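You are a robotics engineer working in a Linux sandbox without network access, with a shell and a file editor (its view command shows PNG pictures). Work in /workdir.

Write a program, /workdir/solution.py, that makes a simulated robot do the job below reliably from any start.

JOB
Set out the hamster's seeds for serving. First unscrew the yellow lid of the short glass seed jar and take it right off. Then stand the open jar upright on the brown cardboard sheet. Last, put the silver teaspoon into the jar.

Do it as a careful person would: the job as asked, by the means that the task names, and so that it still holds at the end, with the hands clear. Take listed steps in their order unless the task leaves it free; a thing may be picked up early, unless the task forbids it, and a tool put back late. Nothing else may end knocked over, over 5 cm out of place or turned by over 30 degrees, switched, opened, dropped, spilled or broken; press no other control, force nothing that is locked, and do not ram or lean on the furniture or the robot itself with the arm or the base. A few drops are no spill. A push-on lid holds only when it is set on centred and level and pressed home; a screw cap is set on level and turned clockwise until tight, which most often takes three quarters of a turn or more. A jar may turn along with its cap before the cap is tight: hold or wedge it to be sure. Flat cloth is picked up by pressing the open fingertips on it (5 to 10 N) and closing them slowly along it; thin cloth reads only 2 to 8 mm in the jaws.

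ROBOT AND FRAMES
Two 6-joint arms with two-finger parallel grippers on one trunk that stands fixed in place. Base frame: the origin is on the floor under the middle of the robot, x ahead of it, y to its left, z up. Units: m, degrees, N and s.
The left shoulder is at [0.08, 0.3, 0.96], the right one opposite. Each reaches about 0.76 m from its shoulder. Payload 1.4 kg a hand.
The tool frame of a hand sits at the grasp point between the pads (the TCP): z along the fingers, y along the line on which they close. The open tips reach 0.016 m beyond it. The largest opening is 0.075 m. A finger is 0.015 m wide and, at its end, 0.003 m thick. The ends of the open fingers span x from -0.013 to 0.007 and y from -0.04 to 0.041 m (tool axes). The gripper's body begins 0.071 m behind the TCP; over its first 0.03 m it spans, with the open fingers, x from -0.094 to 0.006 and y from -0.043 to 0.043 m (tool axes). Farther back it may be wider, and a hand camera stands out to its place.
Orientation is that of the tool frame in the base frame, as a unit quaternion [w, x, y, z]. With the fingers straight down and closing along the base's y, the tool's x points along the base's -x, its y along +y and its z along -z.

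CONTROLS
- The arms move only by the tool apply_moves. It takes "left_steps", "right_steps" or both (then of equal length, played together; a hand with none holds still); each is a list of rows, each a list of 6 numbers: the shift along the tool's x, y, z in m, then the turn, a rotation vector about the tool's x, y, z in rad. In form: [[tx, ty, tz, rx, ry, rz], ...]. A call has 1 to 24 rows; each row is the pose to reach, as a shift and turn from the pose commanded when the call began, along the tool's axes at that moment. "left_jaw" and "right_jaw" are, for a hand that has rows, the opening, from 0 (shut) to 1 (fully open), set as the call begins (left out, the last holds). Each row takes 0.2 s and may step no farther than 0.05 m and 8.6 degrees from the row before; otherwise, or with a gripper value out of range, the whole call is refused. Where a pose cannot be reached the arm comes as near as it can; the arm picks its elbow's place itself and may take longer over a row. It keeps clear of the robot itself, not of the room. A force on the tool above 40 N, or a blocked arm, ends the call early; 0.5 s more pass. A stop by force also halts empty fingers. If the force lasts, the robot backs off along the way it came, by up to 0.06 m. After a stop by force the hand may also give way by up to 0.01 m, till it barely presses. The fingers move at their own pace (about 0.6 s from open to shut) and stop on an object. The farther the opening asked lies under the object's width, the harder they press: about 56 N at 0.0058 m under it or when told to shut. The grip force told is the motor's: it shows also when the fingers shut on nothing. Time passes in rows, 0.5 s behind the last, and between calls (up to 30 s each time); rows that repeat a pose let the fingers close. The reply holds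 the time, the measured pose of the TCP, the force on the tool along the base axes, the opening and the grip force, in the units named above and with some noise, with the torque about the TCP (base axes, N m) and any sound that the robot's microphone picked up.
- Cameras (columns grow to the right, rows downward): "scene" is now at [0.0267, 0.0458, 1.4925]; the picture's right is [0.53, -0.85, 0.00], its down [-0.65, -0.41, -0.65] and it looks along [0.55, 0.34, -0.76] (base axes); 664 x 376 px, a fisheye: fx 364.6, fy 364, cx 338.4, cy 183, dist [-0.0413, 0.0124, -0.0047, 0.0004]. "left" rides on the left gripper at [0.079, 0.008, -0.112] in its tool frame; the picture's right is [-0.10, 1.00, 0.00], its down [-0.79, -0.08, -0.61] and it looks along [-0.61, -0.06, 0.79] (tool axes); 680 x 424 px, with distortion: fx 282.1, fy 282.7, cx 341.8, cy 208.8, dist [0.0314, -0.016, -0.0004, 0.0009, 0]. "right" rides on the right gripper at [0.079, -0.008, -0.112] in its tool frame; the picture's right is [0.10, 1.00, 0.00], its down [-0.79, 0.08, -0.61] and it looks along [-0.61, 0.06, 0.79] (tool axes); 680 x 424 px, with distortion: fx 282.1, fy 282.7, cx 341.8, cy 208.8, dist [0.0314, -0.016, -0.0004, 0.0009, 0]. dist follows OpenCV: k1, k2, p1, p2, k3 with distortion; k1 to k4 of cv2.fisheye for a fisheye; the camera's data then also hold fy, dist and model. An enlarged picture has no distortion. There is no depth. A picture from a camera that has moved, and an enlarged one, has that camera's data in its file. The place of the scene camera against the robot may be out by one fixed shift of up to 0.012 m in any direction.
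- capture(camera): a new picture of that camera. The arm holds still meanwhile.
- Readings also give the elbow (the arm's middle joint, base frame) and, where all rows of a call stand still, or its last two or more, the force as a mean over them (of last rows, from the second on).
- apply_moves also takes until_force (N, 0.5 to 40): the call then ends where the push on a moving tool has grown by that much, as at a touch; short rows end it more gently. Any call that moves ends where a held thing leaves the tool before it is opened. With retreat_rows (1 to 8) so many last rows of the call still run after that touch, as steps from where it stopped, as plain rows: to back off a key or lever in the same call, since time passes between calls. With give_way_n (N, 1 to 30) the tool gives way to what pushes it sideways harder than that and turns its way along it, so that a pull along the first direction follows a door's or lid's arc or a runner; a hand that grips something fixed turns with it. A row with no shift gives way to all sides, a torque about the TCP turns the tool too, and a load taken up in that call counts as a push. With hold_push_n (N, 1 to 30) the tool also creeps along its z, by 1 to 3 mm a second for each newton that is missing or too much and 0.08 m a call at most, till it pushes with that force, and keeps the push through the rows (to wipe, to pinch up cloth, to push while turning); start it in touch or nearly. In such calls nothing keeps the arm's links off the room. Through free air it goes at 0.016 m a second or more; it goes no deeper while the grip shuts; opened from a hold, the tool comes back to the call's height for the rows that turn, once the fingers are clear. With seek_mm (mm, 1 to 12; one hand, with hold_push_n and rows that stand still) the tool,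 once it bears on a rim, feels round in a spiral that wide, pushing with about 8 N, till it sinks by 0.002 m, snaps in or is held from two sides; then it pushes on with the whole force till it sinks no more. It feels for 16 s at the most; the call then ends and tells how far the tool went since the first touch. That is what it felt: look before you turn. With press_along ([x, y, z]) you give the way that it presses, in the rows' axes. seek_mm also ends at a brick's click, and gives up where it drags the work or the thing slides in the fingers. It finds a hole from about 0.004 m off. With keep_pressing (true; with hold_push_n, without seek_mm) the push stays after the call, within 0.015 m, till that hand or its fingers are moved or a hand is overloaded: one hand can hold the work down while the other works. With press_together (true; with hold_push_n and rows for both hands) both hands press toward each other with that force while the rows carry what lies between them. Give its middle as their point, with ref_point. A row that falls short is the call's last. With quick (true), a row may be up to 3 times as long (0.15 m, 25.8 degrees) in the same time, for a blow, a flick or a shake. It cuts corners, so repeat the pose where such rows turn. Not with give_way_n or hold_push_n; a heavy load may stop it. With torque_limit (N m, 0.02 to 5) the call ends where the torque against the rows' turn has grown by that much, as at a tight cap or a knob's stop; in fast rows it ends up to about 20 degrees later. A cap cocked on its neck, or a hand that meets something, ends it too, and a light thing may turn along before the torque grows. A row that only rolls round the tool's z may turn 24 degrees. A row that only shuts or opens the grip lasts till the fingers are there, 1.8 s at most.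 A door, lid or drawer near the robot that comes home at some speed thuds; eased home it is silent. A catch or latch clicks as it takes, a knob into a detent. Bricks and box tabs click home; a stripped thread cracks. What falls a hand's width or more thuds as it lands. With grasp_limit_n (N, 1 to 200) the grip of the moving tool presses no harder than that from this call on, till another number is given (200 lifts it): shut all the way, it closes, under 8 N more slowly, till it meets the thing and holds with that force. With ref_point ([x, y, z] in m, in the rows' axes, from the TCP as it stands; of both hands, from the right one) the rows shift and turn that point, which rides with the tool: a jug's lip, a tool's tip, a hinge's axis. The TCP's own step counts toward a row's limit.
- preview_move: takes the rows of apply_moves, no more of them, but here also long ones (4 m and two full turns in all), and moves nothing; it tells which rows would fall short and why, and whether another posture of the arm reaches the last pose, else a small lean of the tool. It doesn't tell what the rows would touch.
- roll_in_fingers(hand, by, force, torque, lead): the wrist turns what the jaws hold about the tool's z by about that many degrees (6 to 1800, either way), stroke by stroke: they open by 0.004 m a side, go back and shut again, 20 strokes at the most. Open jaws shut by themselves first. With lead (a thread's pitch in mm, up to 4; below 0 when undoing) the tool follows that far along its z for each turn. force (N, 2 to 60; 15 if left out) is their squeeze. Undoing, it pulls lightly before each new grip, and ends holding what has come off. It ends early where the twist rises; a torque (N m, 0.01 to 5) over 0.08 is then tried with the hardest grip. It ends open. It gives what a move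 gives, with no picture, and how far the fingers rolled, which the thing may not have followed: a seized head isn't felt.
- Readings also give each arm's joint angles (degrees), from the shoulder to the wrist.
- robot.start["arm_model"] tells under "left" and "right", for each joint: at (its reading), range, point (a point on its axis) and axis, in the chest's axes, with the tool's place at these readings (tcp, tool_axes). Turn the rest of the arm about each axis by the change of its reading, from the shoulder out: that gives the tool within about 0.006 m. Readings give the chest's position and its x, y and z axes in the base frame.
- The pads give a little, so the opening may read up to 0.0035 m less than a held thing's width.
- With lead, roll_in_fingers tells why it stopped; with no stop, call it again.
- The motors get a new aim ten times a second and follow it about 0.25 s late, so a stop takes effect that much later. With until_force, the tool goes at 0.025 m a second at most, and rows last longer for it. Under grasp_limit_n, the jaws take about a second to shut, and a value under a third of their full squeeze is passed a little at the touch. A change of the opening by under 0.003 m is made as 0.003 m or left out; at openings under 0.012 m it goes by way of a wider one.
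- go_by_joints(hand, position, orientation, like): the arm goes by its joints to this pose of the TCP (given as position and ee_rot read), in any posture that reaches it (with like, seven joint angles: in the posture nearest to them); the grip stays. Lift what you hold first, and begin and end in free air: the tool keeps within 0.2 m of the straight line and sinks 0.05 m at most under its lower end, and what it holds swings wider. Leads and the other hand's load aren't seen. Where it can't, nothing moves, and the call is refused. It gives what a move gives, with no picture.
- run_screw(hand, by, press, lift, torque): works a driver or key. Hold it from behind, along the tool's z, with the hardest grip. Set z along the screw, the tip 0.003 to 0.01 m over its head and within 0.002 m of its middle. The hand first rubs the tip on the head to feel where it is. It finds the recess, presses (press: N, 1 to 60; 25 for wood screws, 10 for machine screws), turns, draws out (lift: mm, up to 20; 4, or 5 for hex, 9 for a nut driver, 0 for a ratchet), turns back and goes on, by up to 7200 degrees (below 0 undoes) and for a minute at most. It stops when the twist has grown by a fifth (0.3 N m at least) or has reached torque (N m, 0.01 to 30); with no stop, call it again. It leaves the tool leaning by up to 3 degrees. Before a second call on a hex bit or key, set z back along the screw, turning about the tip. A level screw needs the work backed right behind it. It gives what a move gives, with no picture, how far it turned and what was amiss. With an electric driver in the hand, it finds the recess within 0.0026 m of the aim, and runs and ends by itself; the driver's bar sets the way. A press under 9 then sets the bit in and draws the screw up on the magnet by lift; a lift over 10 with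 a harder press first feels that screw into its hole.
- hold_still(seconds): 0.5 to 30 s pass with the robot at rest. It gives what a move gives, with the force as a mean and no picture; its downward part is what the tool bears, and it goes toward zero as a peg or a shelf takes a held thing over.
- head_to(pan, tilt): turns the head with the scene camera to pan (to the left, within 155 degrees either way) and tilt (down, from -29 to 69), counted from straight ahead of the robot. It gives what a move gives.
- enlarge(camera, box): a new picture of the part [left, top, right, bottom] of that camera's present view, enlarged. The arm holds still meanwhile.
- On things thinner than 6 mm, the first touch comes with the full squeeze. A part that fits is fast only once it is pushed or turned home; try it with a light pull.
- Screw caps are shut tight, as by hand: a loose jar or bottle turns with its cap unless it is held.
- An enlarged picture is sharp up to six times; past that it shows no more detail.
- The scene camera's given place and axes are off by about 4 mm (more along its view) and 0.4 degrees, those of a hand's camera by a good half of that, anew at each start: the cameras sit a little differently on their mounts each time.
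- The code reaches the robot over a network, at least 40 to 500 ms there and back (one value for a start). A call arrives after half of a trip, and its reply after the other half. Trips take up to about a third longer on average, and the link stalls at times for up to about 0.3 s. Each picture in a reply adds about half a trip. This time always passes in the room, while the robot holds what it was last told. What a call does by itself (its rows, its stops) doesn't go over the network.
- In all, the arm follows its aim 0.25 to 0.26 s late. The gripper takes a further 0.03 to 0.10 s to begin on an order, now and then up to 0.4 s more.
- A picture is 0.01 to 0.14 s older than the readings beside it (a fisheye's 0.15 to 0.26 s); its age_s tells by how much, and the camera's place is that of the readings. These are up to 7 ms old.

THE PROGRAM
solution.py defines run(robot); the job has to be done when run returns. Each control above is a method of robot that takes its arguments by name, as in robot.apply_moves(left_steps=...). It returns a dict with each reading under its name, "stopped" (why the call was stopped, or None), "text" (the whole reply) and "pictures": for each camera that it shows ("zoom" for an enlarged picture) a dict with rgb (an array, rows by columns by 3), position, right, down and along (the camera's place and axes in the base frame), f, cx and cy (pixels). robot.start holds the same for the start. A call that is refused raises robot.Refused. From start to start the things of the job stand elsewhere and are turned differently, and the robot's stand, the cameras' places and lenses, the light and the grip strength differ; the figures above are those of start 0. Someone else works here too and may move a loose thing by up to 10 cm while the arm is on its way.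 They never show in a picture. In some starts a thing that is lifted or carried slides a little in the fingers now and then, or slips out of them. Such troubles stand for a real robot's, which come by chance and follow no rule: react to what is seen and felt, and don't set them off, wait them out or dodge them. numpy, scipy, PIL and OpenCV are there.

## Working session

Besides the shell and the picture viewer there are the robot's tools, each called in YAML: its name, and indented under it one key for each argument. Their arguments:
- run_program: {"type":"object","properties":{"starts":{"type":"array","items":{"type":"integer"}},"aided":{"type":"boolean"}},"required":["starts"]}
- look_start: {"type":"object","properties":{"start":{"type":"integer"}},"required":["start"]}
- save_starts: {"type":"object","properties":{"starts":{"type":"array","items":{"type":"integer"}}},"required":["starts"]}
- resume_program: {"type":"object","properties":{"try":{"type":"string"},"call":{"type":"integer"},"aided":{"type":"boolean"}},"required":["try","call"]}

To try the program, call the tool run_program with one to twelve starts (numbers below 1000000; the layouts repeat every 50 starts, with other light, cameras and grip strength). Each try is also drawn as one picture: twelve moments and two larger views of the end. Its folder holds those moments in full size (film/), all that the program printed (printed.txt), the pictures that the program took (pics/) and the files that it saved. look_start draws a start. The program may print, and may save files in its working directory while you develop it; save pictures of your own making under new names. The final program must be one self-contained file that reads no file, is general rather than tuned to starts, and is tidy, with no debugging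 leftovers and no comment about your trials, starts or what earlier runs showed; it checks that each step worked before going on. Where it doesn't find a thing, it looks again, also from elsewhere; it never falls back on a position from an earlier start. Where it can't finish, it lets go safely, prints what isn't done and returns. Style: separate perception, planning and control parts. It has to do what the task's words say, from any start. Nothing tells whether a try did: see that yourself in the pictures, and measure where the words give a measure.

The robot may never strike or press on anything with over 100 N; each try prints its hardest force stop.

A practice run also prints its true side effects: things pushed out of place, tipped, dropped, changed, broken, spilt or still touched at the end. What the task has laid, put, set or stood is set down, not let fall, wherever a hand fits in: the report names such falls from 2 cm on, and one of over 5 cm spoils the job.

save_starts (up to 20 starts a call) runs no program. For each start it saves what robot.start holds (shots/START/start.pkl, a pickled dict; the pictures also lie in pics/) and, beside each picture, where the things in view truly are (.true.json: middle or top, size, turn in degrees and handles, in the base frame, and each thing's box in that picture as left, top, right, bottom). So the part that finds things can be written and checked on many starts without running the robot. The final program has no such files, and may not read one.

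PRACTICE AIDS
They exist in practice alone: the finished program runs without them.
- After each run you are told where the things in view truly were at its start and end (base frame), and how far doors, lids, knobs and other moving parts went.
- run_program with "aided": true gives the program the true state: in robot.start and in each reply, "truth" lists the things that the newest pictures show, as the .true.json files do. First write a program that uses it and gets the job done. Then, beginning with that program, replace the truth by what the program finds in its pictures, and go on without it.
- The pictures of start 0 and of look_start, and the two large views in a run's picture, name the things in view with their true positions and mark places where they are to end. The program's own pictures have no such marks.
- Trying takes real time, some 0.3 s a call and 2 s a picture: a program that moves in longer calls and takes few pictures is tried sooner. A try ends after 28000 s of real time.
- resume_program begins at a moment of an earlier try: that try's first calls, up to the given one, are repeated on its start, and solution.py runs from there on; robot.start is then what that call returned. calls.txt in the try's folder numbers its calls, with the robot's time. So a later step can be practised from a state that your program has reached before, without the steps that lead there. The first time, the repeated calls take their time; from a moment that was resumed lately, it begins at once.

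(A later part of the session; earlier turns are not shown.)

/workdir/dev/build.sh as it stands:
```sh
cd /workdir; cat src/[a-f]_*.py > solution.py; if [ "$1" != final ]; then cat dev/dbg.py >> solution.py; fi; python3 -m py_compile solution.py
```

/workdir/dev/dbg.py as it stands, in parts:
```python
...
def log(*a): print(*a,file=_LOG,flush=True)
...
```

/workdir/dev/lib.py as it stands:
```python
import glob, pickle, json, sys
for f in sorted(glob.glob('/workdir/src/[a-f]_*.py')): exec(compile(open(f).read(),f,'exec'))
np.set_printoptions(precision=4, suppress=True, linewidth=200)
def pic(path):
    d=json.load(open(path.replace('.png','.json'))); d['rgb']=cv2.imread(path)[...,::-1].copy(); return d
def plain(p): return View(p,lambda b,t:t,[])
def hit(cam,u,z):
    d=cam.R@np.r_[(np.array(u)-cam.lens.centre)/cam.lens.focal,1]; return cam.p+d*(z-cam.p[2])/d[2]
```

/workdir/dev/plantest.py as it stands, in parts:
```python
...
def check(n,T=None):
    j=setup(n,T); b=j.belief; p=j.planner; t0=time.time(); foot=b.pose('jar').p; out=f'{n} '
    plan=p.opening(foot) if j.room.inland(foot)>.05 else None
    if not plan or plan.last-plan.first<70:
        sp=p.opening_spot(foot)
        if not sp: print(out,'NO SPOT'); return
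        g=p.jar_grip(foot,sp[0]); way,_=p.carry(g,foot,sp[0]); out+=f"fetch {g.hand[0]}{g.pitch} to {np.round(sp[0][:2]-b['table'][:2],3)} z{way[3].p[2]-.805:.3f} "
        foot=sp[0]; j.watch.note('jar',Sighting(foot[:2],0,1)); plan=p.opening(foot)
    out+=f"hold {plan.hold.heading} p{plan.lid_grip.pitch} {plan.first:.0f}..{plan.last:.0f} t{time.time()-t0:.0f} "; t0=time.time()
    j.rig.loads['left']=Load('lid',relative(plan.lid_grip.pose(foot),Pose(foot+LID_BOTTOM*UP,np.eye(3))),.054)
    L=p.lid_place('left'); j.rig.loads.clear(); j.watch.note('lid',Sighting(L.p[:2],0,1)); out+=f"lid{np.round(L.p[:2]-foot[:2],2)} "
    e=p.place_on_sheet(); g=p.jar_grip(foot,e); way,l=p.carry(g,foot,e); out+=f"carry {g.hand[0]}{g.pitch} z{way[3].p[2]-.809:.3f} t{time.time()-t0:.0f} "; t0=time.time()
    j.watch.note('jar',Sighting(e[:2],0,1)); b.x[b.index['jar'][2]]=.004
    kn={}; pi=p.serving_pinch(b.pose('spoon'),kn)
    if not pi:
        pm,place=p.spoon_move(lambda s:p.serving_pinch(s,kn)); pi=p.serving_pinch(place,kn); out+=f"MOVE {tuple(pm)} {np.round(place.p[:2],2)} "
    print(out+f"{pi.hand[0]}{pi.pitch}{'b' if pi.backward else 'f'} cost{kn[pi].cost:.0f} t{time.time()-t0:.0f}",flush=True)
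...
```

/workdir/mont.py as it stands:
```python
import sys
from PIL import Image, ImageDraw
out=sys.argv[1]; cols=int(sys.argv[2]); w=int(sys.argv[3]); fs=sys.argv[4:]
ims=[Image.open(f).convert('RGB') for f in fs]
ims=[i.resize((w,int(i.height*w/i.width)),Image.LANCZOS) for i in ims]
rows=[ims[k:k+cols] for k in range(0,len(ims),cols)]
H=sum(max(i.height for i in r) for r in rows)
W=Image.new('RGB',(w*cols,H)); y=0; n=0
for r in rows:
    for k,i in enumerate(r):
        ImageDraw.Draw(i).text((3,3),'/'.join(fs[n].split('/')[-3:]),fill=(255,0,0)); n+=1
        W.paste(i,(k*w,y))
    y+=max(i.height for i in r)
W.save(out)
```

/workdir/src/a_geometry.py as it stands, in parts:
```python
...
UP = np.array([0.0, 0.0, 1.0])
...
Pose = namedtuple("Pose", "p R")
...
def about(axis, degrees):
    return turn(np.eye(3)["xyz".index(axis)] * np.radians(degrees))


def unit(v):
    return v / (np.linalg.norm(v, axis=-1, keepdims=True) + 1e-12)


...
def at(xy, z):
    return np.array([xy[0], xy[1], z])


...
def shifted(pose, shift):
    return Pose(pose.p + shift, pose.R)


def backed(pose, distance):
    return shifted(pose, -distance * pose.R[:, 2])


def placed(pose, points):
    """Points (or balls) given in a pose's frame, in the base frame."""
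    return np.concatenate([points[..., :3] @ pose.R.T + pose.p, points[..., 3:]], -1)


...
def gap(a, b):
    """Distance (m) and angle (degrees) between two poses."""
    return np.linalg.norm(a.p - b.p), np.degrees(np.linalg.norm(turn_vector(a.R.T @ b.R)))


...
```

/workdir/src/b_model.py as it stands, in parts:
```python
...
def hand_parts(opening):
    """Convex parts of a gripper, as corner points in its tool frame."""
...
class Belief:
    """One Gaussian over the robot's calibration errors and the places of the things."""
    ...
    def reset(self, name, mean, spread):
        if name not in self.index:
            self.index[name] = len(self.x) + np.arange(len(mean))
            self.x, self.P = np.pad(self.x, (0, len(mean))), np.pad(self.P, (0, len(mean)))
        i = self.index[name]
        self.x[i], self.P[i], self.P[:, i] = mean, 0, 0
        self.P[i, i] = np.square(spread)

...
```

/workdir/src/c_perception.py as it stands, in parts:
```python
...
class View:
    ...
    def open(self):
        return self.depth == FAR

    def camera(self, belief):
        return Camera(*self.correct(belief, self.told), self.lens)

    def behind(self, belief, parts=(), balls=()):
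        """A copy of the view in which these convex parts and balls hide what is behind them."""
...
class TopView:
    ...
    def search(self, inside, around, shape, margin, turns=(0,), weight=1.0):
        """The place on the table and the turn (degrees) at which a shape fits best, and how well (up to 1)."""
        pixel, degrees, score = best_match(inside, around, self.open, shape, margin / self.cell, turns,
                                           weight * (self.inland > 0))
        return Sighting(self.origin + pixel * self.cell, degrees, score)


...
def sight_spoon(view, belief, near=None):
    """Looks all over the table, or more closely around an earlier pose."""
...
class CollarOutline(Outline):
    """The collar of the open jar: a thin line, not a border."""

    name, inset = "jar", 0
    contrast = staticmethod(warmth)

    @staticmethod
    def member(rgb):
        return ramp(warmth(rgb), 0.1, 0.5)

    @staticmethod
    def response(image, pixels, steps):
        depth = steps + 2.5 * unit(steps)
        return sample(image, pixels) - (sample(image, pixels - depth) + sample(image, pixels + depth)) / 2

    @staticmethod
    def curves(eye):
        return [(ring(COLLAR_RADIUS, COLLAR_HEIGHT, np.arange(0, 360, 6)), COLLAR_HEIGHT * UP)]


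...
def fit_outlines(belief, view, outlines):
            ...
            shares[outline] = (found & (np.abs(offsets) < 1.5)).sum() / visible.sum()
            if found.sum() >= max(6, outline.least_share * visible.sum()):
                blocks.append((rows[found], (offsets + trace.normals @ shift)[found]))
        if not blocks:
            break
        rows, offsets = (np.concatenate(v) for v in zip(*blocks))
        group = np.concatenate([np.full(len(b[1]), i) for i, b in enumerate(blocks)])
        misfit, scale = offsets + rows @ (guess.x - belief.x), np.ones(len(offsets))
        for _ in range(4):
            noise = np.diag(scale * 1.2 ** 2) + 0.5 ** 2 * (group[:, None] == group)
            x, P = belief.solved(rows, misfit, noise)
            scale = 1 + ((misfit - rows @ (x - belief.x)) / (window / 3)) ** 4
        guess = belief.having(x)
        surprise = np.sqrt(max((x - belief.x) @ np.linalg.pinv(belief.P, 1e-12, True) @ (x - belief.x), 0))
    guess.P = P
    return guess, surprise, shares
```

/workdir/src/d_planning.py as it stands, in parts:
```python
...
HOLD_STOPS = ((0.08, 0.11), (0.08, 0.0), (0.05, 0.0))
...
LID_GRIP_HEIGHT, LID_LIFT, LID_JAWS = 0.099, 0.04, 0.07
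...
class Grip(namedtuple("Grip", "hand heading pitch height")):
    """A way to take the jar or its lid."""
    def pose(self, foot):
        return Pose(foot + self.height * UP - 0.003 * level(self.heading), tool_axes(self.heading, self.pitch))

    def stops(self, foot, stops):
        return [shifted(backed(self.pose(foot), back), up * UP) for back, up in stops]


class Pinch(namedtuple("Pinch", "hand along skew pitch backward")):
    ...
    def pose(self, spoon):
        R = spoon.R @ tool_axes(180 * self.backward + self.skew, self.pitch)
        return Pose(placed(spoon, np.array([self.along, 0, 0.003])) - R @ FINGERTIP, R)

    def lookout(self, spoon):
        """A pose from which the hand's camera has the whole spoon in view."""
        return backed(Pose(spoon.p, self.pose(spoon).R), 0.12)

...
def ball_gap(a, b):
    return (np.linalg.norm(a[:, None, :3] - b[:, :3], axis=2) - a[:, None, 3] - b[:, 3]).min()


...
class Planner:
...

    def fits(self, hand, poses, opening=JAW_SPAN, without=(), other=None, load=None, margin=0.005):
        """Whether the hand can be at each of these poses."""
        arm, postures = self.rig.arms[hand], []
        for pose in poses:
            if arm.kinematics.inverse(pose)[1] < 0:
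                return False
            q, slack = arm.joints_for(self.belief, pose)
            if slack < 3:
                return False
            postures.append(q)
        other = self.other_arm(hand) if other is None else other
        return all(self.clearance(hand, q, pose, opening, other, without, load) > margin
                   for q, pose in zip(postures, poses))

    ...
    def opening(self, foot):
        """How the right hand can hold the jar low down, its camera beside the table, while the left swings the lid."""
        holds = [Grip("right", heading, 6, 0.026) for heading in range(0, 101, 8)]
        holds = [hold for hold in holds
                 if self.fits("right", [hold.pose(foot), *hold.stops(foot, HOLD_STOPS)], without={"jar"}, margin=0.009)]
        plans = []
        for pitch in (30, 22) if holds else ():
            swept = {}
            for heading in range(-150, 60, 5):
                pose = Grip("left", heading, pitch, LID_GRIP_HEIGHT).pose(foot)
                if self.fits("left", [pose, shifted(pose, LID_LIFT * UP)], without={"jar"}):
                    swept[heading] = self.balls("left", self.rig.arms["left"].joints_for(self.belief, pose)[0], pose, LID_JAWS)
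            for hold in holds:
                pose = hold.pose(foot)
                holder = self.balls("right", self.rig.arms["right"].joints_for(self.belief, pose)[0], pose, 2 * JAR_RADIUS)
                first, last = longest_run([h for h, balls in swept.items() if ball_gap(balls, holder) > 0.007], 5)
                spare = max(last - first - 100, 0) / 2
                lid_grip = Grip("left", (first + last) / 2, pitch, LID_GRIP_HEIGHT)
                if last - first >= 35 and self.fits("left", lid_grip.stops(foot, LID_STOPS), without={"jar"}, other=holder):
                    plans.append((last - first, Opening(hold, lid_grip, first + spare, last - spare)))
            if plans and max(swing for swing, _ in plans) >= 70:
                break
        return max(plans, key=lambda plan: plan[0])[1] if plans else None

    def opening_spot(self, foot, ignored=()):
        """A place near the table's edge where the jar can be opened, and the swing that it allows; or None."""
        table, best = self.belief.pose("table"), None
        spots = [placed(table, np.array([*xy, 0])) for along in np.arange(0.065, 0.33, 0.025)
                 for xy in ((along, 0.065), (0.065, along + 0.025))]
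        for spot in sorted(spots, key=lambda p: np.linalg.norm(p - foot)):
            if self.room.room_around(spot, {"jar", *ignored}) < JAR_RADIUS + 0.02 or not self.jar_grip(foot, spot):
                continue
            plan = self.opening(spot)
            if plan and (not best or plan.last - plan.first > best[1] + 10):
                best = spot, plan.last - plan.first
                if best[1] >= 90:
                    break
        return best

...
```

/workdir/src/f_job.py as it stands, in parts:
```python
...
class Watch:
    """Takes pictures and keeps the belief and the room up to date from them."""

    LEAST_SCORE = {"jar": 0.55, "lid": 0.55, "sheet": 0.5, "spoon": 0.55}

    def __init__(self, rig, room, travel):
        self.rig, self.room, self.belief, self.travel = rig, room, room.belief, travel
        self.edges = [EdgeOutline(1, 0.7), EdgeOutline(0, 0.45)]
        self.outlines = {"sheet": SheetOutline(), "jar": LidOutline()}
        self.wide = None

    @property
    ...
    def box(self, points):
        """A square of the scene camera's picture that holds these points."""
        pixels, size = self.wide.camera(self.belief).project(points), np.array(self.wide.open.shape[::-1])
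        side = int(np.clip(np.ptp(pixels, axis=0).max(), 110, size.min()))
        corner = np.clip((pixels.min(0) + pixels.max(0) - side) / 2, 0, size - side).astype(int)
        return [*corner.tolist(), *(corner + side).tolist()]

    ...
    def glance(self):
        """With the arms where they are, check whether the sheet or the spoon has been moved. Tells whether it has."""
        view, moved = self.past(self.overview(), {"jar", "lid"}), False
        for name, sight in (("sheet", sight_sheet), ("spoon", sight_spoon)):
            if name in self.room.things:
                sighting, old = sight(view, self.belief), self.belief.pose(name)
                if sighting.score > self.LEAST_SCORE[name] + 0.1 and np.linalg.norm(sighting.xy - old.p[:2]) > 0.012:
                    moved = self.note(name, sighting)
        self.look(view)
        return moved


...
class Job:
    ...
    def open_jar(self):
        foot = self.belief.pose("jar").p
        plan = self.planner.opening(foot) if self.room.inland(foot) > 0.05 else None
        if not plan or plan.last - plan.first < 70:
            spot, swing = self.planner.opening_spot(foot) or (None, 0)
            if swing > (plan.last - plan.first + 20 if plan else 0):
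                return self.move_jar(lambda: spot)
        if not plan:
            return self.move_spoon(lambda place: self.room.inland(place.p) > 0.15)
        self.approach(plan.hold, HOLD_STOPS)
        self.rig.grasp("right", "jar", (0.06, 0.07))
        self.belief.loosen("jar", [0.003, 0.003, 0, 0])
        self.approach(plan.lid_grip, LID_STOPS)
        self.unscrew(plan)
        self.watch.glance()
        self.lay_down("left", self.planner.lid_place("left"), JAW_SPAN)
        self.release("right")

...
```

View /tmp/m.png

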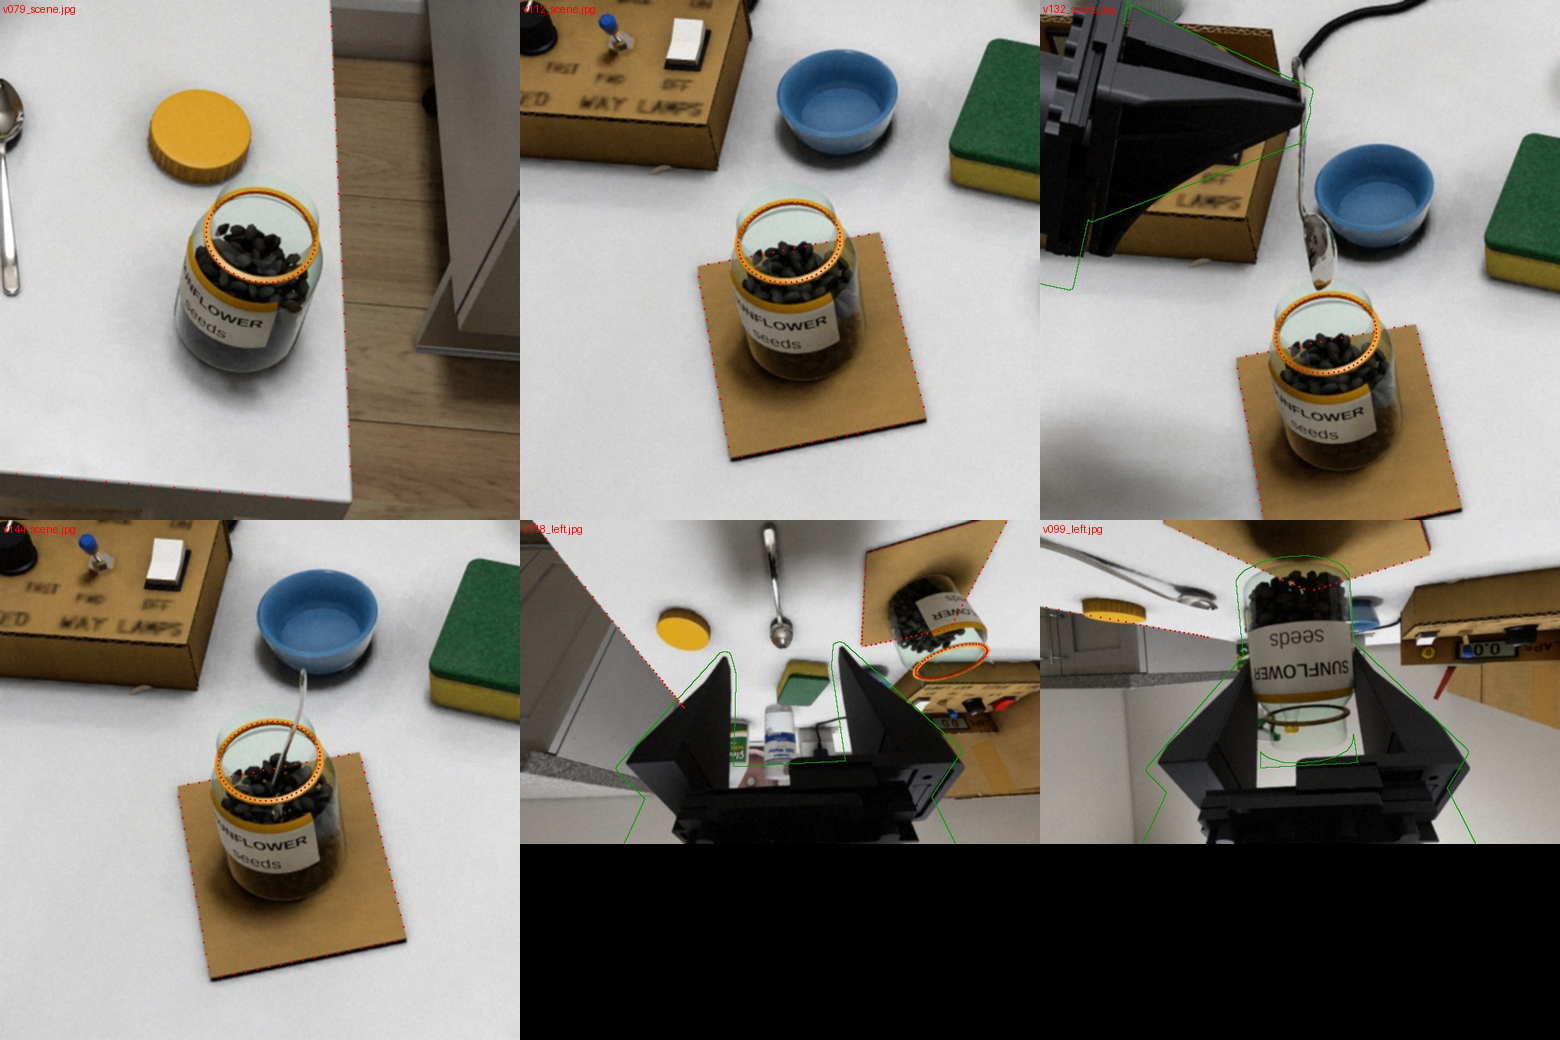

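```bash
cd /workdir && python3 - <<'E'
def sub(f,*pairs):
    s=open(f).read()
    for a,b in pairs:
        assert a in s,(f,a)
        s=s.replace(a,b)
    open(f,'w').write(s)
open('dev/sub.py','w').write('''def sub(f,*pairs):
    f='/workdir/'+f; s=open(f).read()
    for a,b in pairs:
        assert s.count(a)==1,(f,a,s.count(a))
        s=s.replace(a,b)
    open(f,'w').write(s)
''')
sub('src/d_planning.py',
("ball_gap(balls, holder) > 0.007","ball_gap(balls, holder) > 0.008"),
("other=None, load=None, margin=0.005):","other=None, load=None, margin=0.005, least_slack=3):"),
("            if slack < 3:","            if slack < least_slack:"),
('''if self.fits("left", [pose, shifted(pose, LID_LIFT * UP)], without={"jar"}):''','''if self.fits("left", [pose, shifted(pose, LID_LIFT * UP)], without={"jar"}, least_slack=18):'''),
("        return backed(Pose(spoon.p, self.pose(spoon).R), 0.12)","        R = self.pose(spoon).R\n        return Pose(spoon.p + R @ [0.025, 0, -0.12], R)"),
("max(swing for swing, _ in plans) >= 70","max(swing for swing, _ in plans) >= 60"),
("if best[1] >= 90:","if best[1] >= 70:"),("best[1] + 10","best[1] + 5"),
("holds = [Grip(\"right\", heading, 6, 0.026) for heading in range(0, 101, 8)]","holds = [Grip(\"right\", heading, 6, 0.026) for heading in range(92, 0, -4)]"),
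('''        holds = [hold for hold in holds
                 if self.fits("right", [hold.pose(foot), *hold.stops(foot, HOLD_STOPS)], without={"jar"}, margin=0.009)]
''','''        holds = [hold for hold in holds
                 if self.fits("right", hold.stops(foot, ((0, 0), *HOLD_STOPS)), without={"jar"}, margin=0.009)][:2]
'''))
sub('src/f_job.py',("plan.last - plan.first < 70","plan.last - plan.first < 55"),("plan.last - plan.first + 20","plan.last - plan.first + 10"),
('"sheet": 0.5,','"sheet": 0.4,'),("110, size.min()","140, size.min()"),('self.LEAST_SCORE[name] + 0.1','0.65'))
sub('src/c_perception.py',("depth = steps + 2.5 * unit(steps)","depth = steps + 3.5 * unit(steps)"),
('''    name, inset = "jar", 0
''','''    name, inset, least_share = "jar", 0, 0.35
'''))
sub('src/e_control.py',('''        for _ in range(4):
            distance, angle = gap(self.pose(hand), goal)
            if distance < near and angle < 1.5:''','''        for attempt in range(6):
            distance, angle = gap(self.pose(hand), goal)
            if distance < near + 0.0006 * attempt and angle < 1.5 + 0.3 * attempt:'''))
E
sed -i 's/plan.last-plan.first<70/plan.last-plan.first<55/' dev/plantest.py
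(python3 dev/plantest.py $(seq 0 14) > /tmp/p1.txt 2>&1 & python3 dev/plantest.py $(seq 15 29) > /tmp/p2.txt 2>&1; wait); cat /tmp/p1.txt /tmp/p2.txt
```

```text
0 fetch r35 to [0.115 0.065] z0.012 hold 88 p30 -105..-30 t2 lid[0.1  0.04] carry l35 z0.032 t0 l80b cost8 t1
1 hold 84 p30 -115..-35 t0 lid[0.13 0.  ] carry l35 z0.032 t0 MOVE ('right', 0.005, 0, 70, True) [ 0.45 -0.  ] l90b cost-1 t3
2 fetch r35 to [0.115 0.065] z0.012 hold 80 p22 -95..-40 t2 lid[-0.05  0.49] carry l35 z0.012 t0 r90b cost-10 t2
3 fetch r35 to [0.065 0.09 ] z0.012 hold 84 p30 -115..-35 t2 lid[0.1  0.04] carry l35 z0.032 t0 l90b cost-1 t3
4 hold 88 p30 -105..-30 t0 lid[0.15 0.23] carry l35 z0.012 t0 MOVE ('right', -0.02, 0, 52, True) [ 0.52 -0.04] r70b cost8 t1
5 fetch r35 to [0.115 0.065] z0.012 hold 88 p30 -105..-30 t0 lid[0.13 0.02] carry l35 z0.032 t0 l60f cost-9 t0
6  NO SPOT
7 fetch r35 to [0.065 0.09 ] z0.012 hold 80 p30 -125..-40 t0 lid[ 0.18 -0.01] carry l35 z0.012 t0 l60f cost-10 t0
8 fetch r35 to [0.065 0.065] z0.032 hold 80 p30 -100..-40 t1 lid[0.13 0.09] carry l35 z0.032 t0 l60f cost-4 t0
9 hold 80 p22 -95..-40 t0 lid[0.06 0.26] carry r35 z0.032 t0 r70b cost8 t2
10 fetch r35 to [0.09  0.065] z0.012 hold 80 p30 -105..-40 t2 lid[0.1  0.04] carry l35 z0.012 t0 r90b cost-10 t2
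11 fetch r35 to [0.115 0.065] z0.012 hold 88 p30 -105..-30 t0 lid[0.1  0.04] carry l35 z0.032 t0 l70f cost-1 t0
12 fetch r35 to [0.115 0.065] z0.012 hold 88 p30 -105..-30 t2 lid[0.1  0.04] carry l35 z0.032 t0 l80b cost8 t2
13 fetch r35 to [0.115 0.065] z0.012 hold 72 p22 -100..-50 t2 lid[-0.02  0.47] carry l35 z0.012 t0 l60f cost-10 t0
14 fetch r35 to [0.215 0.065] z0.012 hold 80 p22 -95..-40 t2 lid[-0.15  0.12] carry r35 z0.012 t0 r60f cost0 t1
15 fetch r35 to [0.115 0.065] z0.012 hold 72 p22 -100..-50 t2 lid[0.08 0.19] carry r35 z0.032 t0 r80b cost1 t1
16 hold 84 p22 -90..-35 t0 lid[-0.11  0.01] carry r35 z0.032 t0 l70f cost-1 t0
17 fetch r35 to [0.09  0.065] z0.012 hold 68 p30 -110..-50 t2 lid[0.1  0.04] carry l35 z0.012 t0 l90b cost-1 t2
18 fetch r35 to [0.19  0.065] z0.012 hold 80 p22 -85..-40 t1 lid[0.03 0.39] carry r35 z0.012 t0 r50f cost16 t1
19 hold 84 p22 -95..-35 t0 lid[-0.1   0.42] carry l35 z0.012 t0 l70f cost-1 t0
20 fetch r35 to [0.065 0.065] z0.012 hold 88 p30 -105..-30 t1 lid[0.13 0.09] carry l35 z0.012 t0 MOVE ('right', 0.005, -15, 46, True) [ 0.49 -0.  ] l60f cost-1 t1
21 fetch r35 to [0.065 0.09 ] z0.012 hold 84 p30 -115..-35 t2 lid[ 0.13 -0.01] carry l35 z0.012 t0 l60f cost-4 t0
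22 hold 72 p30 -115..-50 t0 lid[0.12 0.02] carry l35 z0.032 t0 l70f cost-1 t0
23 hold 80 p30 -105..-40 t0 lid[0.12 0.04] carry l35 z0.032 t0 r80b cost-1 t2
24 hold 76 p22 -105..-45 t0 lid[0.1  0.05] carry l35 z0.012 t0 l60f cost-10 t0
25 hold 88 p30 -120..-30 t0 lid[0.02 0.36] carry l35 z0.012 t0 MOVE ('right', -0.02, 0, 52, False) [ 0.45 -0.  ] l70f cost-1 t1
26 fetch r35 to [0.115 0.065] z0.012 hold 80 p22 -95..-40 t2 lid[0.1  0.39] carry l35 z0.012 t0 r70b cost8 t1
27 fetch r35 to [0.165 0.065] z0.012 hold 72 p22 -100..-50 t2 lid[-0.1   0.17] carry r35 z0.012 t0 r60f cost3 t1
28 fetch r35 to [0.065 0.065] z0.012 hold 88 p30 -115..-30 t0 lid[0.1  0.04] carry l35 z0.012 t0 r70b cost8 t2
29 hold 76 p30 -110..-45 t0 lid[0.1  0.05] carry l35 z0.012 t0 r90b cost-10 t2
```

```bash
cd /workdir && cat > dev/sum.py <<'E'
import sys,glob,re,os
for d in sorted(glob.glob(f'/workdir/runs/{sys.argv[1]}_*'),key=lambda s:int(s.split('start')[1])):
    L=open(d+'/log.txt').read().split('\n')
    steps=[l.split()[1] for l in L if l.startswith('== ') and l.split()[1] in('move_jar','open_jar','move_spoon','serve_spoon')]
    print(os.path.basename(d),' '.join(s.replace('_jar','J').replace('_spoon','S') for s in steps),'| strokes',sum('L_jaw=0.93' in l for l in L)+1,
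      '|',' '.join(re.sub(r'.*?(aloft|over_jar).*?(0\.\d\d|1\.0).*',r'\1\2',l) for l in L if l.startswith('-> sight_sp') or l.startswith('-> handle')),
      '| spoon',' '.join(l.split('score ')[1][:4] for l in L if l.startswith('note spoon')))
    last=''
    for i,l in enumerate(L):
        if l.startswith('!!'):
            m=' '.join(l.split()[2:])
            if m!=last or not L[i-1].startswith('!!'): print('    line',i+1,l[:140])
            last=m
        elif 'Traceback' in l or 'Error' in l or (l.startswith(' #') and ("['" in l or 'stop' in l)): print('    line',i+1,l[:250])
E
sh dev/build.sh
```

```text
(no output)
```

run_program:
  starts: [0,1,2,3,4,6]
  aided: true

```text
start 0: the program ran to its end; ended at 283 s after 173 calls; force stops 0; side effects: none; picture: runs/013_start0/film.png
truly, at the start (base frame, m): seed jar middle [0.601, -0.068, 0.799], turned -46.0 degrees; cardboard offcut middle [0.539, 0.235, 0.752], turned 58.0 degrees; teaspoon middle [0.49, 0.062, 0.757], turned 117.0 degrees; seed jar lid middle [0.601, -0.068, 0.844], turned -46.0 degrees; lantern switch middle [0.712, 0.27, 0.798], turned to -11.0 degrees (shut -11.0, open 11.0); speed dial middle [0.712, 0.363, 0.802], turned to 0.0 degrees (shut -120.0, open 120.0); water dish middle [0.7, 0.18, 0.765], turned -90.0 degrees; lap reset button middle [0.764, 0.284, 0.814], slid to -0.0 (shut 0.0, open 0.002); sponge middle [0.7, 0.07, 0.766]
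truly, at the end (base frame, m): seed jar middle [0.55, 0.23, 0.803], turned -8.0 degrees; cardboard offcut middle [0.539, 0.235, 0.752], turned 58.0 degrees; teaspoon middle [0.49, 0.062, 0.757], turned 117.0 degrees; direction lever middle [0.704, 0.311, 0.814], turned to -24.0 degrees (shut -24.0, open 24.0); belt switch middle [0.712, 0.418, 0.798], turned to -11.0 degrees (shut -11.0, open 11.0)
truly, parts that move: lantern switch turns from -11 (shut) to 11 (open) degrees: -11 at the start, -11 to -11 on the way, -11 at the end; speed dial turns from -120 (shut) to 120 (open) degrees: 0 at the start, 0 to 0 on the way, 0 at the end; lap reset button slides from 0 (shut) to 2 (open) mm: -0 at the start, -0 to -0 on the way, -0 at the end; spray bottle trigger turns from 0 (shut) to 20 (open) degrees: -0 at the start, -0 to -0 on the way, -0 at the end; direction lever turns from -24 (shut) to 24 (open) degrees: -24 at the start, -24 to -24 on the way, -24 at the end; belt switch turns from -11 (shut) to 11 (open) degrees: -11 at the start, -11 to -11 on the way, -11 at the end
Starting over, as the spoon is not where it was.
Starting over, as the spoon is not where it was.
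Starting over, as the spoon is not where it was.
Starting over, as the spoon is not where it was.
Not finished: the spoon is not in the jar.

start 1: the program ran to its end; ended at 325 s after 161 calls; force stops 0; side effects: none; picture: runs/013_start1/film.png
truly, at the start (base frame, m): seed jar middle [0.437, -0.096, 0.799], turned 16.0 degrees; cardboard offcut middle [0.481, 0.274, 0.752], turned -9.0 degrees; teaspoon middle [0.538, -0.015, 0.757], turned -172.0 degrees; seed jar lid middle [0.437, -0.096, 0.844], turned 16.0 degrees; lantern switch middle [0.712, 0.27, 0.798], turned to -11.0 degrees (shut -11.0, open 11.0); speed dial middle [0.712, 0.363, 0.802], turned to 0.0 degrees (shut -120.0, open 120.0); belt switch middle [0.712, 0.418, 0.798], turned to -11.0 degrees (shut -11.0, open 11.0); water dish middle [0.7, 0.18, 0.765], turned -90.0 degrees; lap reset button middle [0.764, 0.284, 0.814], slid to -0.0 (shut 0.0, open 0.002); sponge middle [0.7, 0.07, 0.766]
truly, at the end (base frame, m): seed jar middle [0.486, 0.274, 0.803], turned 58.0 degrees; cardboard offcut middle [0.482, 0.274, 0.752], turned -9.0 degrees; teaspoon middle [0.455, 0.0, 0.757], turned -143.0 degrees
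truly, parts that move: lantern switch turns from -11 (shut) to 11 (open) degrees: -11 at the start, -11 to -11 on the way, -11 at the end; speed dial turns from -120 (shut) to 120 (open) degrees: 0 at the start, 0 to 0 on the way, 0 at the end; belt switch turns from -11 (shut) to 11 (open) degrees: -11 at the start, -11 to -11 on the way, -11 at the end; lap reset button slides from 0 (shut) to 2 (open) mm: -0 at the start, -0 to -0 on the way, -0 at the end; direction lever turns from -24 (shut) to 24 (open) degrees: -24 at the start, -24 to -24 on the way, -24 at the end
Starting over, as the spoon is not where it was.
Starting over, as the spoon is not where it was.
Starting over, as the spoon is not where it was.
Starting over, as the spoon is not where it was.
Not finished: the spoon is not in the jar.

start 2: the program ran to its end; ended at 354 s after 182 calls; force stops 0; side effects: none; picture: runs/013_start2/film.png
truly, at the start (base frame, m): seed jar middle [0.618, -0.142, 0.799], turned -81.0 degrees; cardboard offcut middle [0.566, 0.234, 0.752], turned -45.0 degrees; teaspoon middle [0.478, -0.008, 0.757], turned 113.0 degrees; seed jar lid middle [0.618, -0.142, 0.844], turned -81.0 degrees; direction lever middle [0.754, 0.261, 0.814], turned to -24.0 degrees (shut -24.0, open 24.0); speed dial middle [0.762, 0.313, 0.802], turned to 0.0 degrees (shut -120.0, open 120.0); lantern switch middle [0.762, 0.22, 0.798], turned to -11.0 degrees (shut -11.0, open 11.0); water dish middle [0.75, 0.13, 0.765], turned -90.0 degrees; lap reset button middle [0.814, 0.234, 0.814], slid to -0.0 (shut 0.0, open 0.002)
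truly, at the end (base frame, m): seed jar middle [0.565, 0.235, 0.803], turned -48.0 degrees; cardboard offcut middle [0.566, 0.234, 0.752], turned -45.0 degrees; teaspoon middle [0.565, 0.236, 0.829], turned 60.0 degrees
truly, parts that move: direction lever turns from -24 (shut) to 24 (open) degrees: -24 at the start, -24 to -24 on the way, -24 at the end; speed dial turns from -120 (shut) to 120 (open) degrees: 0 at the start, 0 to 0 on the way, 0 at the end; lantern switch turns from -11 (shut) to 11 (open) degrees: -11 at the start, -11 to -11 on the way, -11 at the end; lap reset button slides from 0 (shut) to 2 (open) mm: -0 at the start, -0 to -0 on the way, -0 at the end; spray bottle trigger turns from 0 (shut) to 20 (open) degrees: -0 at the start, -0 to -0 on the way, -0 at the end; belt switch turns from -11 (shut) to 11 (open) degrees: -11 at the start, -11 to -11 on the way, -11 at the end
Done: the open jar stands on the cardboard sheet with the teaspoon in it.

start 3: the program ran to its end; ended at 290 s after 172 calls; force stops 0; side effects: none; picture: runs/013_start3/film.png
truly, at the start (base frame, m): seed jar middle [0.588, -0.108, 0.799], turned 161.0 degrees; cardboard offcut middle [0.487, 0.227, 0.752], turned 118.0 degrees; teaspoon middle [0.475, 0.063, 0.757], turned -135.0 degrees; seed jar lid middle [0.588, -0.108, 0.844], turned 161.0 degrees; direction lever middle [0.704, 0.261, 0.814], turned to -24.0 degrees (shut -24.0, open 24.0); speed dial middle [0.712, 0.313, 0.802], turned to 0.0 degrees (shut -120.0, open 120.0); belt switch middle [0.712, 0.368, 0.798], turned to -11.0 degrees (shut -11.0, open 11.0); lantern switch middle [0.712, 0.22, 0.798], turned to -11.0 degrees (shut -11.0, open 11.0); water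 dish middle [0.7, 0.13, 0.765], turned -90.0 degrees; lap reset button middle [0.764, 0.234, 0.814], slid to -0.0 (shut 0.0, open 0.002); sponge middle [0.7, 0.02, 0.766]
truly, at the end (base frame, m): seed jar middle [0.49, 0.231, 0.803], turned -132.0 degrees; cardboard offcut middle [0.487, 0.227, 0.752], turned 118.0 degrees; teaspoon middle [0.488, 0.223, 0.829], turned 94.0 degrees
truly, parts that move: direction lever turns from -24 (shut) to 24 (open) degrees: -24 at the start, -24 to -24 on the way, -24 at the end; speed dial turns from -120 (shut) to 120 (open) degrees: 0 at the start, 0 to 0 on the way, 0 at the end; belt switch turns from -11 (shut) to 11 (open) degrees: -11 at the start, -11 to -11 on the way, -11 at the end; lantern switch turns from -11 (shut) to 11 (open) degrees: -11 at the start, -11 to -11 on the way, -11 at the end; lap reset button slides from 0 (shut) to 2 (open) mm: -0 at the start, -0 to -0 on the way, -0 at the end; spray bottle trigger turns from 0 (shut) to 20 (open) degrees: -0 at the start, -0 to -0 on the way, -0 at the end
Done: the open jar stands on the cardboard sheet with the teaspoon in it.

start 4: the program ran to its end; ended at 336 s after 160 calls; force stops 0; side effects: none; picture: runs/013_start4/film.png
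truly, at the start (base frame, m): seed jar middle [0.492, -0.077, 0.799], turned 94.0 degrees; cardboard offcut middle [0.504, 0.111, 0.752], turned 126.0 degrees; teaspoon middle [0.642, -0.047, 0.757], turned -156.0 degrees; seed jar lid middle [0.492, -0.077, 0.844], turned 94.0 degrees; direction lever middle [0.754, 0.311, 0.814], turned to -24.0 degrees (shut -24.0, open 24.0); lantern switch middle [0.762, 0.27, 0.798], turned to -11.0 degrees (shut -11.0, open 11.0); speed dial middle [0.762, 0.363, 0.802], turned to 0.0 degrees (shut -120.0, open 120.0); water dish middle [0.75, 0.18, 0.765], turned -90.0 degrees; lap reset button middle [0.814, 0.284, 0.814], slid to -0.0 (shut 0.0, open 0.002); sponge middle [0.75, 0.07, 0.766]
truly, at the end (base frame, m): seed jar middle [0.507, 0.108, 0.803], turned 103.0 degrees; cardboard offcut middle [0.504, 0.111, 0.752], turned 126.0 degrees; teaspoon middle [0.501, 0.122, 0.842], turned -90.0 degrees
truly, parts that move: direction lever turns from -24 (shut) to 24 (open) degrees: -24 at the start, -24 to -24 on the way, -24 at the end; lantern switch turns from -11 (shut) to 11 (open) degrees: -11 at the start, -11 to -11 on the way, -11 at the end; speed dial turns from -120 (shut) to 120 (open) degrees: 0 at the start, 0 to 0 on the way, 0 at the end; lap reset button slides from 0 (shut) to 2 (open) mm: -0 at the start, -0 to -0 on the way, -0 at the end; belt switch turns from -11 (shut) to 11 (open) degrees: -11 at the start, -11 to -11 on the way, -11 at the end; spray bottle trigger turns from 0 (shut) to 20 (open) degrees: -0 at the start, -0 to -0 on the way, -0 at the end
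Starting over, as the right hand missed the spoon.
Done: the open jar stands on the cardboard sheet with the teaspoon in it.

start 6: the program ran to its end; ended at 342 s after 201 calls; force stops 0; side effects: none; picture: runs/013_start6/film.png
truly, at the start (base frame, m): seed jar middle [0.62, -0.109, 0.799], turned 13.0 degrees; cardboard offcut middle [0.508, 0.114, 0.752], turned 104.0 degrees; teaspoon middle [0.5, -0.054, 0.757], turned -59.0 degrees; seed jar lid middle [0.62, -0.109, 0.844], turned 13.0 degrees; direction lever middle [0.754, 0.261, 0.814], turned to -24.0 degrees (shut -24.0, open 24.0); speed dial middle [0.762, 0.313, 0.802], turned to 0.0 degrees (shut -120.0, open 120.0); belt switch middle [0.762, 0.368, 0.798], turned to -11.0 degrees (shut -11.0, open 11.0); lantern switch middle [0.762, 0.22, 0.798], turned to -11.0 degrees (shut -11.0, open 11.0); water dish middle [0.75, 0.13, 0.765], turned -90.0 degrees; lap reset button middle [0.814, 0.234, 0.814], slid to -0.0 (shut 0.0, open 0.002)
truly, at the end (base frame, m): seed jar middle [0.514, 0.11, 0.803], turned 39.0 degrees; cardboard offcut middle [0.508, 0.114, 0.752], turned 104.0 degrees; teaspoon middle [0.511, 0.099, 0.828], turned 90.0 degrees
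truly, parts that move: direction lever turns from -24 (shut) to 24 (open) degrees: -24 at the start, -24 to -24 on the way, -24 at the end; speed dial turns from -120 (shut) to 120 (open) degrees: 0 at the start, 0 to 0 on the way, 0 at the end; belt switch turns from -11 (shut) to 11 (open) degrees: -11 at the start, -11 to -11 on the way, -11 at the end; lantern switch turns from -11 (shut) to 11 (open) degrees: -11 at the start, -11 to -11 on the way, -11 at the end; lap reset button slides from 0 (shut) to 2 (open) mm: -0 at the start, -0 to -0 on the way, -0 at the end; spray bottle trigger turns from 0 (shut) to 20 (open) degrees: -0 at the start, -0 to -0 on the way, -0 at the end
Done: the open jar stands on the cardboard sheet with the teaspoon in it.
```

```bash
cd /workdir && python3 dev/sum.py 013; for n in 0 1 4; do echo "-- $n"; grep -n -A8 "== take_spoon" runs/013_start$n/log.txt | grep -E "take_spoon|look|note" | head -7|cut -c1-120; done; grep -n -B14 "missed the spoon" runs/013_start4/log.txt | head -16 | cut -c1-130
```

```text
013_start0 openJ moveJ openJ moveJ serveS serveS serveS serveS | strokes 5 |  | spoon 0.89 0.95 0.88 0.95 0.89 0.96 0.89 0.96 0.48 0.89 0.96 0.48 0.89 0.96 0.48 0.89 0.96 0.49
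    line 190 !! take_spoon the spoon is not where it was
    line 208 !! take_spoon the spoon is not where it was
    line 226 !! take_spoon the spoon is not where it was
    line 244 !! take_spoon the spoon is not where it was
013_start1 openJ moveJ serveS moveS serveS serveS serveS serveS | strokes 4 |  | spoon 0.88 0.94 0.88 0.95 0.88 0.95 0.90 1.00 0.90 0.96 0.38 0.90 0.96 0.37 0.90 0.96 0.38 0.89 0.96 0.38
    line 180 !! take_spoon the spoon is not where it was
    line 198 !! take_spoon the spoon is not where it was
    line 216 !! take_spoon the spoon is not where it was
    line 234 !! take_spoon the spoon is not where it was
013_start2 openJ moveJ openJ moveJ serveS | strokes 6 | aloft0.64 aloft0.73 over_jar1.0 | spoon 0.89 0.96 0.91 0.96 0.91 0.96 0.91 0.96 0.69 0.44
013_start3 openJ moveJ openJ moveJ serveS | strokes 4 | aloft0.64 over_jar1.0 | spoon 0.92 0.96 0.92 0.97 0.91 0.97 0.92 0.97 0.79 0.43
013_start4 openJ moveJ serveS moveS serveS | strokes 4 | aloft0.53 aloft0.62 aloft0.62 over_jar1.0 | spoon 0.77 0.85 0.77 0.85 0.95 0.96 0.87 0.96 0.99 0.91 0.45
    line 152 !! take_spoon the right hand missed the spoon
013_start6 openJ moveS openJ moveJ openJ moveJ serveS | strokes 5 | aloft0.69 aloft0.72 over_jar1.0 | spoon 0.86 0.93 0.85 1.00 0.96 0.97 0.96 0.97 0.96 0.97 0.95 0.97 0.72 0.44
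-- 0
185:== take_spoon ('left', np.float64(-0.045), 0, 80, True)
188-look#145 left s2.7 sheet1.00 jar0.45 table0.87 table1.00 jar[545 239] err[-5 9] 
189-note spoon [490 82] y109 score 0.48 err[0 20] y117
190-!! take_spoon the spoon is not where it was
203:== take_spoon ('left', np.float64(-0.045), 0, 80, True)
206-look#154 left s1.2 sheet1.00 table0.91 table1.00 jar[545 240] err[-5 10] 
207-note spoon [489 82] y109 score 0.48 err[-1 20] y117
-- 1
136:== take_spoon ('right', np.float64(-0.02), 0, 70, True)
139-look#106 right s2.4 sheet0.83 table1.00 jar[483 274] err[-3 -0] 
140-note spoon [532 -15] y-173 score 0.90 err[-6 0] y-172
175:== take_spoon ('left', np.float64(-0.045), 0, 90, True)
178-look#133 left s1.9 sheet1.00 table0.85 table1.00 jar[484 274] err[-2 -0] 
179-note spoon [450 1] y-142 score 0.38 err[-5 1] y-143
180-!! take_spoon the spoon is not where it was
-- 4
137:== take_spoon ('right', np.float64(0.005), 0, 52, True)
140-look#107 right s4.4 sheet0.55 jar0.74 table1.00 jar[512 115] err[5 5] 
141-note spoon [630 -49] y-157 score 0.87 err[-12 -2] y-156
169:== take_spoon ('right', np.float64(-0.045), 0, 60, True)
172-look#127 right s2.7 sheet0.74 jar0.31 table1.00 jar[513 116] err[6 6] {'jar': False, 'sheet': True, 'table': True}
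173-note spoon [586 -110] y180 score 0.91 err[-7 7] y180
138- #105 222s R=2 R_jaw=1.0 gl=200.0 p[266 -403 949] d[15 -0 -13] h-1 F[2 0 1] T0.03 w75.0 spoon[642 -47 757]y-156t0  
139- #106 228s R=21 p[560 -83 819] d[2 6 -15] h25 F[-3 -2 0] T0.07 w75.0 spoon[642 -47 757]y-156t0  
140-look#107 right s4.4 sheet0.55 jar0.74 table1.00 jar[512 115] err[5 5] 
141-note spoon [630 -49] y-157 score 0.87 err[-12 -2] y-156
142- #108 230s R=2 R_jaw=0.53 gl=200.0 p[562 -82 829] d[4 8 -5] h25 F[-5 -2 1] T0.0 w40.0 spoon[642 -47 757]y-156t0  
143- #109 232s R=5 p[617 -56 781] d[4 9 -9] h23 F[-11 -5 1] T0.07 w40.0 spoon[587 -94 757]y-155t0  
144- #110 234s R=5 p[615 -54 768] d[4 9 -9] h23 F[-1 -1 1] T0.02 w40.0 spoon[587 -94 757]y-155t0  
145- #111 236s R=4 p[615 -55 757] d[4 9 -9] h23 F[-1 -1 1] T-0.05 w40.0 spoon[587 -94 757]y-155t0  
146- #112 238s R=3 p[615 -54 751] d[3 9 -9] h23 F[0 -1 2] T-0.01 w40.0 spoon[587 -94 757]y-155t0  
147- #113 239s R=3 p[618 -53 750] d[3 9 -9] h23 F[-5 -2 2] T0.0 w40.0 spoon[587 -94 757]y-155t3  
148- #114 241s R=3 p[619 -55 749] d[3 9 -9] h23 F[-4 -2 2] T0.02 w40.0 spoon[587 -94 757]y-155t2  
149- #115 242s R=3 p[618 -53 749] d[3 9 -9] h23 F[0 0 3] T0.04 w40.0 spoon[587 -94 757]y-155t1  
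150--> lower True
151- #116 244s R=2 R_jaw=0.0 gl=200.0 p[616 -51 747] d[3 9 -9] h23 F[1 1 3] T0.02 w0.0 spoon[587 -94 757]y-155t5  
152:!! take_spoon the right hand missed the spoon
153:!! move_spoon the right hand missed the spoon
```

```bash
cd /workdir/runs && python3 ../mont.py /tmp/m.png 3 560 013_start0/v145_left.jpg 013_start1/v133_left.jpg 013_start1/v106_right.jpg 013_start2/$(grep -A4 "== take_spoon" 013_start2/log.txt | grep -o "look#[0-9]* [a-z]*" | sed 's/look#/v/;s/ /_/').jpg 013_start4/v107_right.jpg 013_start3/$(grep -A4 "== take_spoon" 013_start3/log.txt | grep -o "look#[0-9]* [a-z]*" | sed 's/look#/v/;s/ /_/').jpg
```

```text
(no output)
```

View /tmp/m.png

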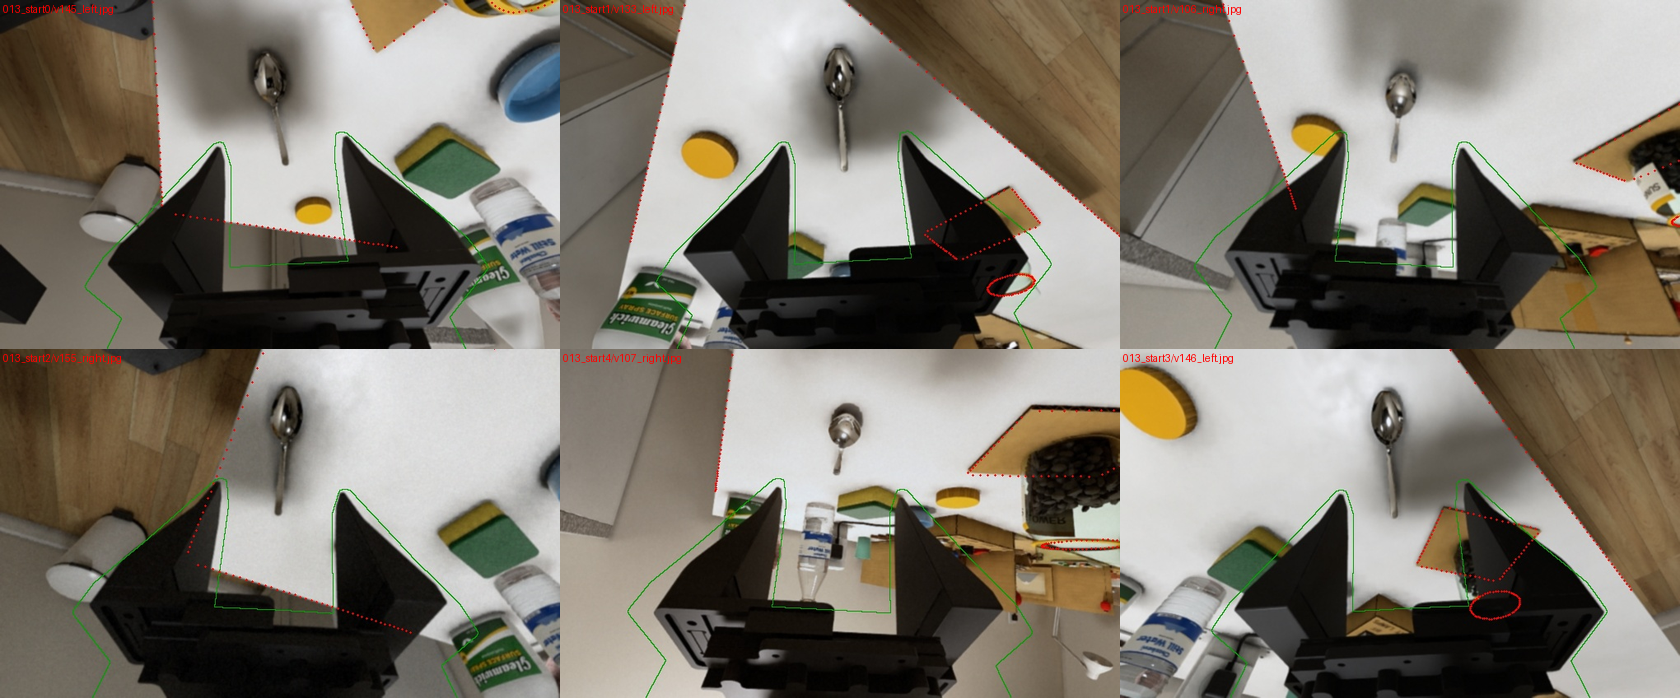

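```bash
cd /workdir && ls runs/013_start0/pics | sed -n 100,112p; cat > /tmp/s1.py <<'E'
exec(open('/workdir/dev/lib.py').read()); import re
def cases(pattern):
  for d in sorted(glob.glob(f'/workdir/runs/{pattern}')):
    L=open(d+'/log.txt').read().split('\n')
    for i,l in enumerate(L):
        if l.startswith('== take_spoon'):
            for k in range(i,i+8):
                m=re.match(r'look#(\d+) (left|right)',L[k])
                if m:
                    t=re.search(r'spoon\[(-?\d+) (-?\d+) \d+\]y(-?\d+)',L[k-1])
                    yield d,int(m[1]),m[2],np.array([int(t[1]),int(t[2])])/1000,int(t[3]); break
def view_of(f):
    p=pic(f); v=plain(p); b=Belief(); b.reset('table',[.3,-.26,.75,0],np.zeros(4)); cam=v.camera(b)
    side=-1 if 'right' in f else 1
    Rc=np.array([[-.1*side,1,0],[-.79,-.08*side,-.61],[-.61,-.06*side,.79]]).T; Rc=Rotation.from_matrix(Rc).as_matrix()
    R=cam.R@Rc.T; tool=Pose(cam.p-R@[.079,.008*side,-.112],R)
    return v.behind(b,[placed(tool,x) for x in hand_parts(.075)]),b
if __name__=='__main__':
  seen=set(); ims=[]
  for d,n,h,xy,yaw in cases('01[13]_*'):
    if (d,tuple(xy)) in seen: continue
    seen.add((d,tuple(xy)))
    v,b=view_of(f'{d}/pics/{n:03d}_{h}.png'); near=Pose(at(xy,.75),about('z',yaw))
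    s=sight_spoon(v,b,near); f=sight_spoon(v,b,Pose(near.p,about('z',yaw+70)))
    print(d[-10:],n,np.round((s.xy-xy)*1000),round(s.yaw-yaw),round(s.score,2),'false',round(f.score,2))
E
python3 /tmp/s1.py
```

```text
188_zoom.png
189_zoom.json
189_zoom.png
190_zoom.json
190_zoom.png
193_left.json
193_left.png
196_scene.json
196_scene.png
197_zoom.json
197_zoom.png
198_zoom.json
198_zoom.pngTraceback (most recent call last):
  File "/tmp/s1.py", line 23, in <module>
    v,b=view_of(f'{d}/pics/{n:03d}_{h}.png'); near=Pose(at(xy,.75),about('z',yaw))
        ~~~~~~~^^^^^^^^^^^^^^^^^^^^^^^^^^^^^
  File "/tmp/s1.py", line 13, in view_of
    p=pic(f); v=plain(p); b=Belief(); b.reset('table',[.3,-.26,.75,0],np.zeros(4)); cam=v.camera(b)
  File "<string>", line 5, in pic
FileNotFoundError: [Errno 2] No such file or directory: '/workdir/runs/011_start5/pics/118_left.json'
```

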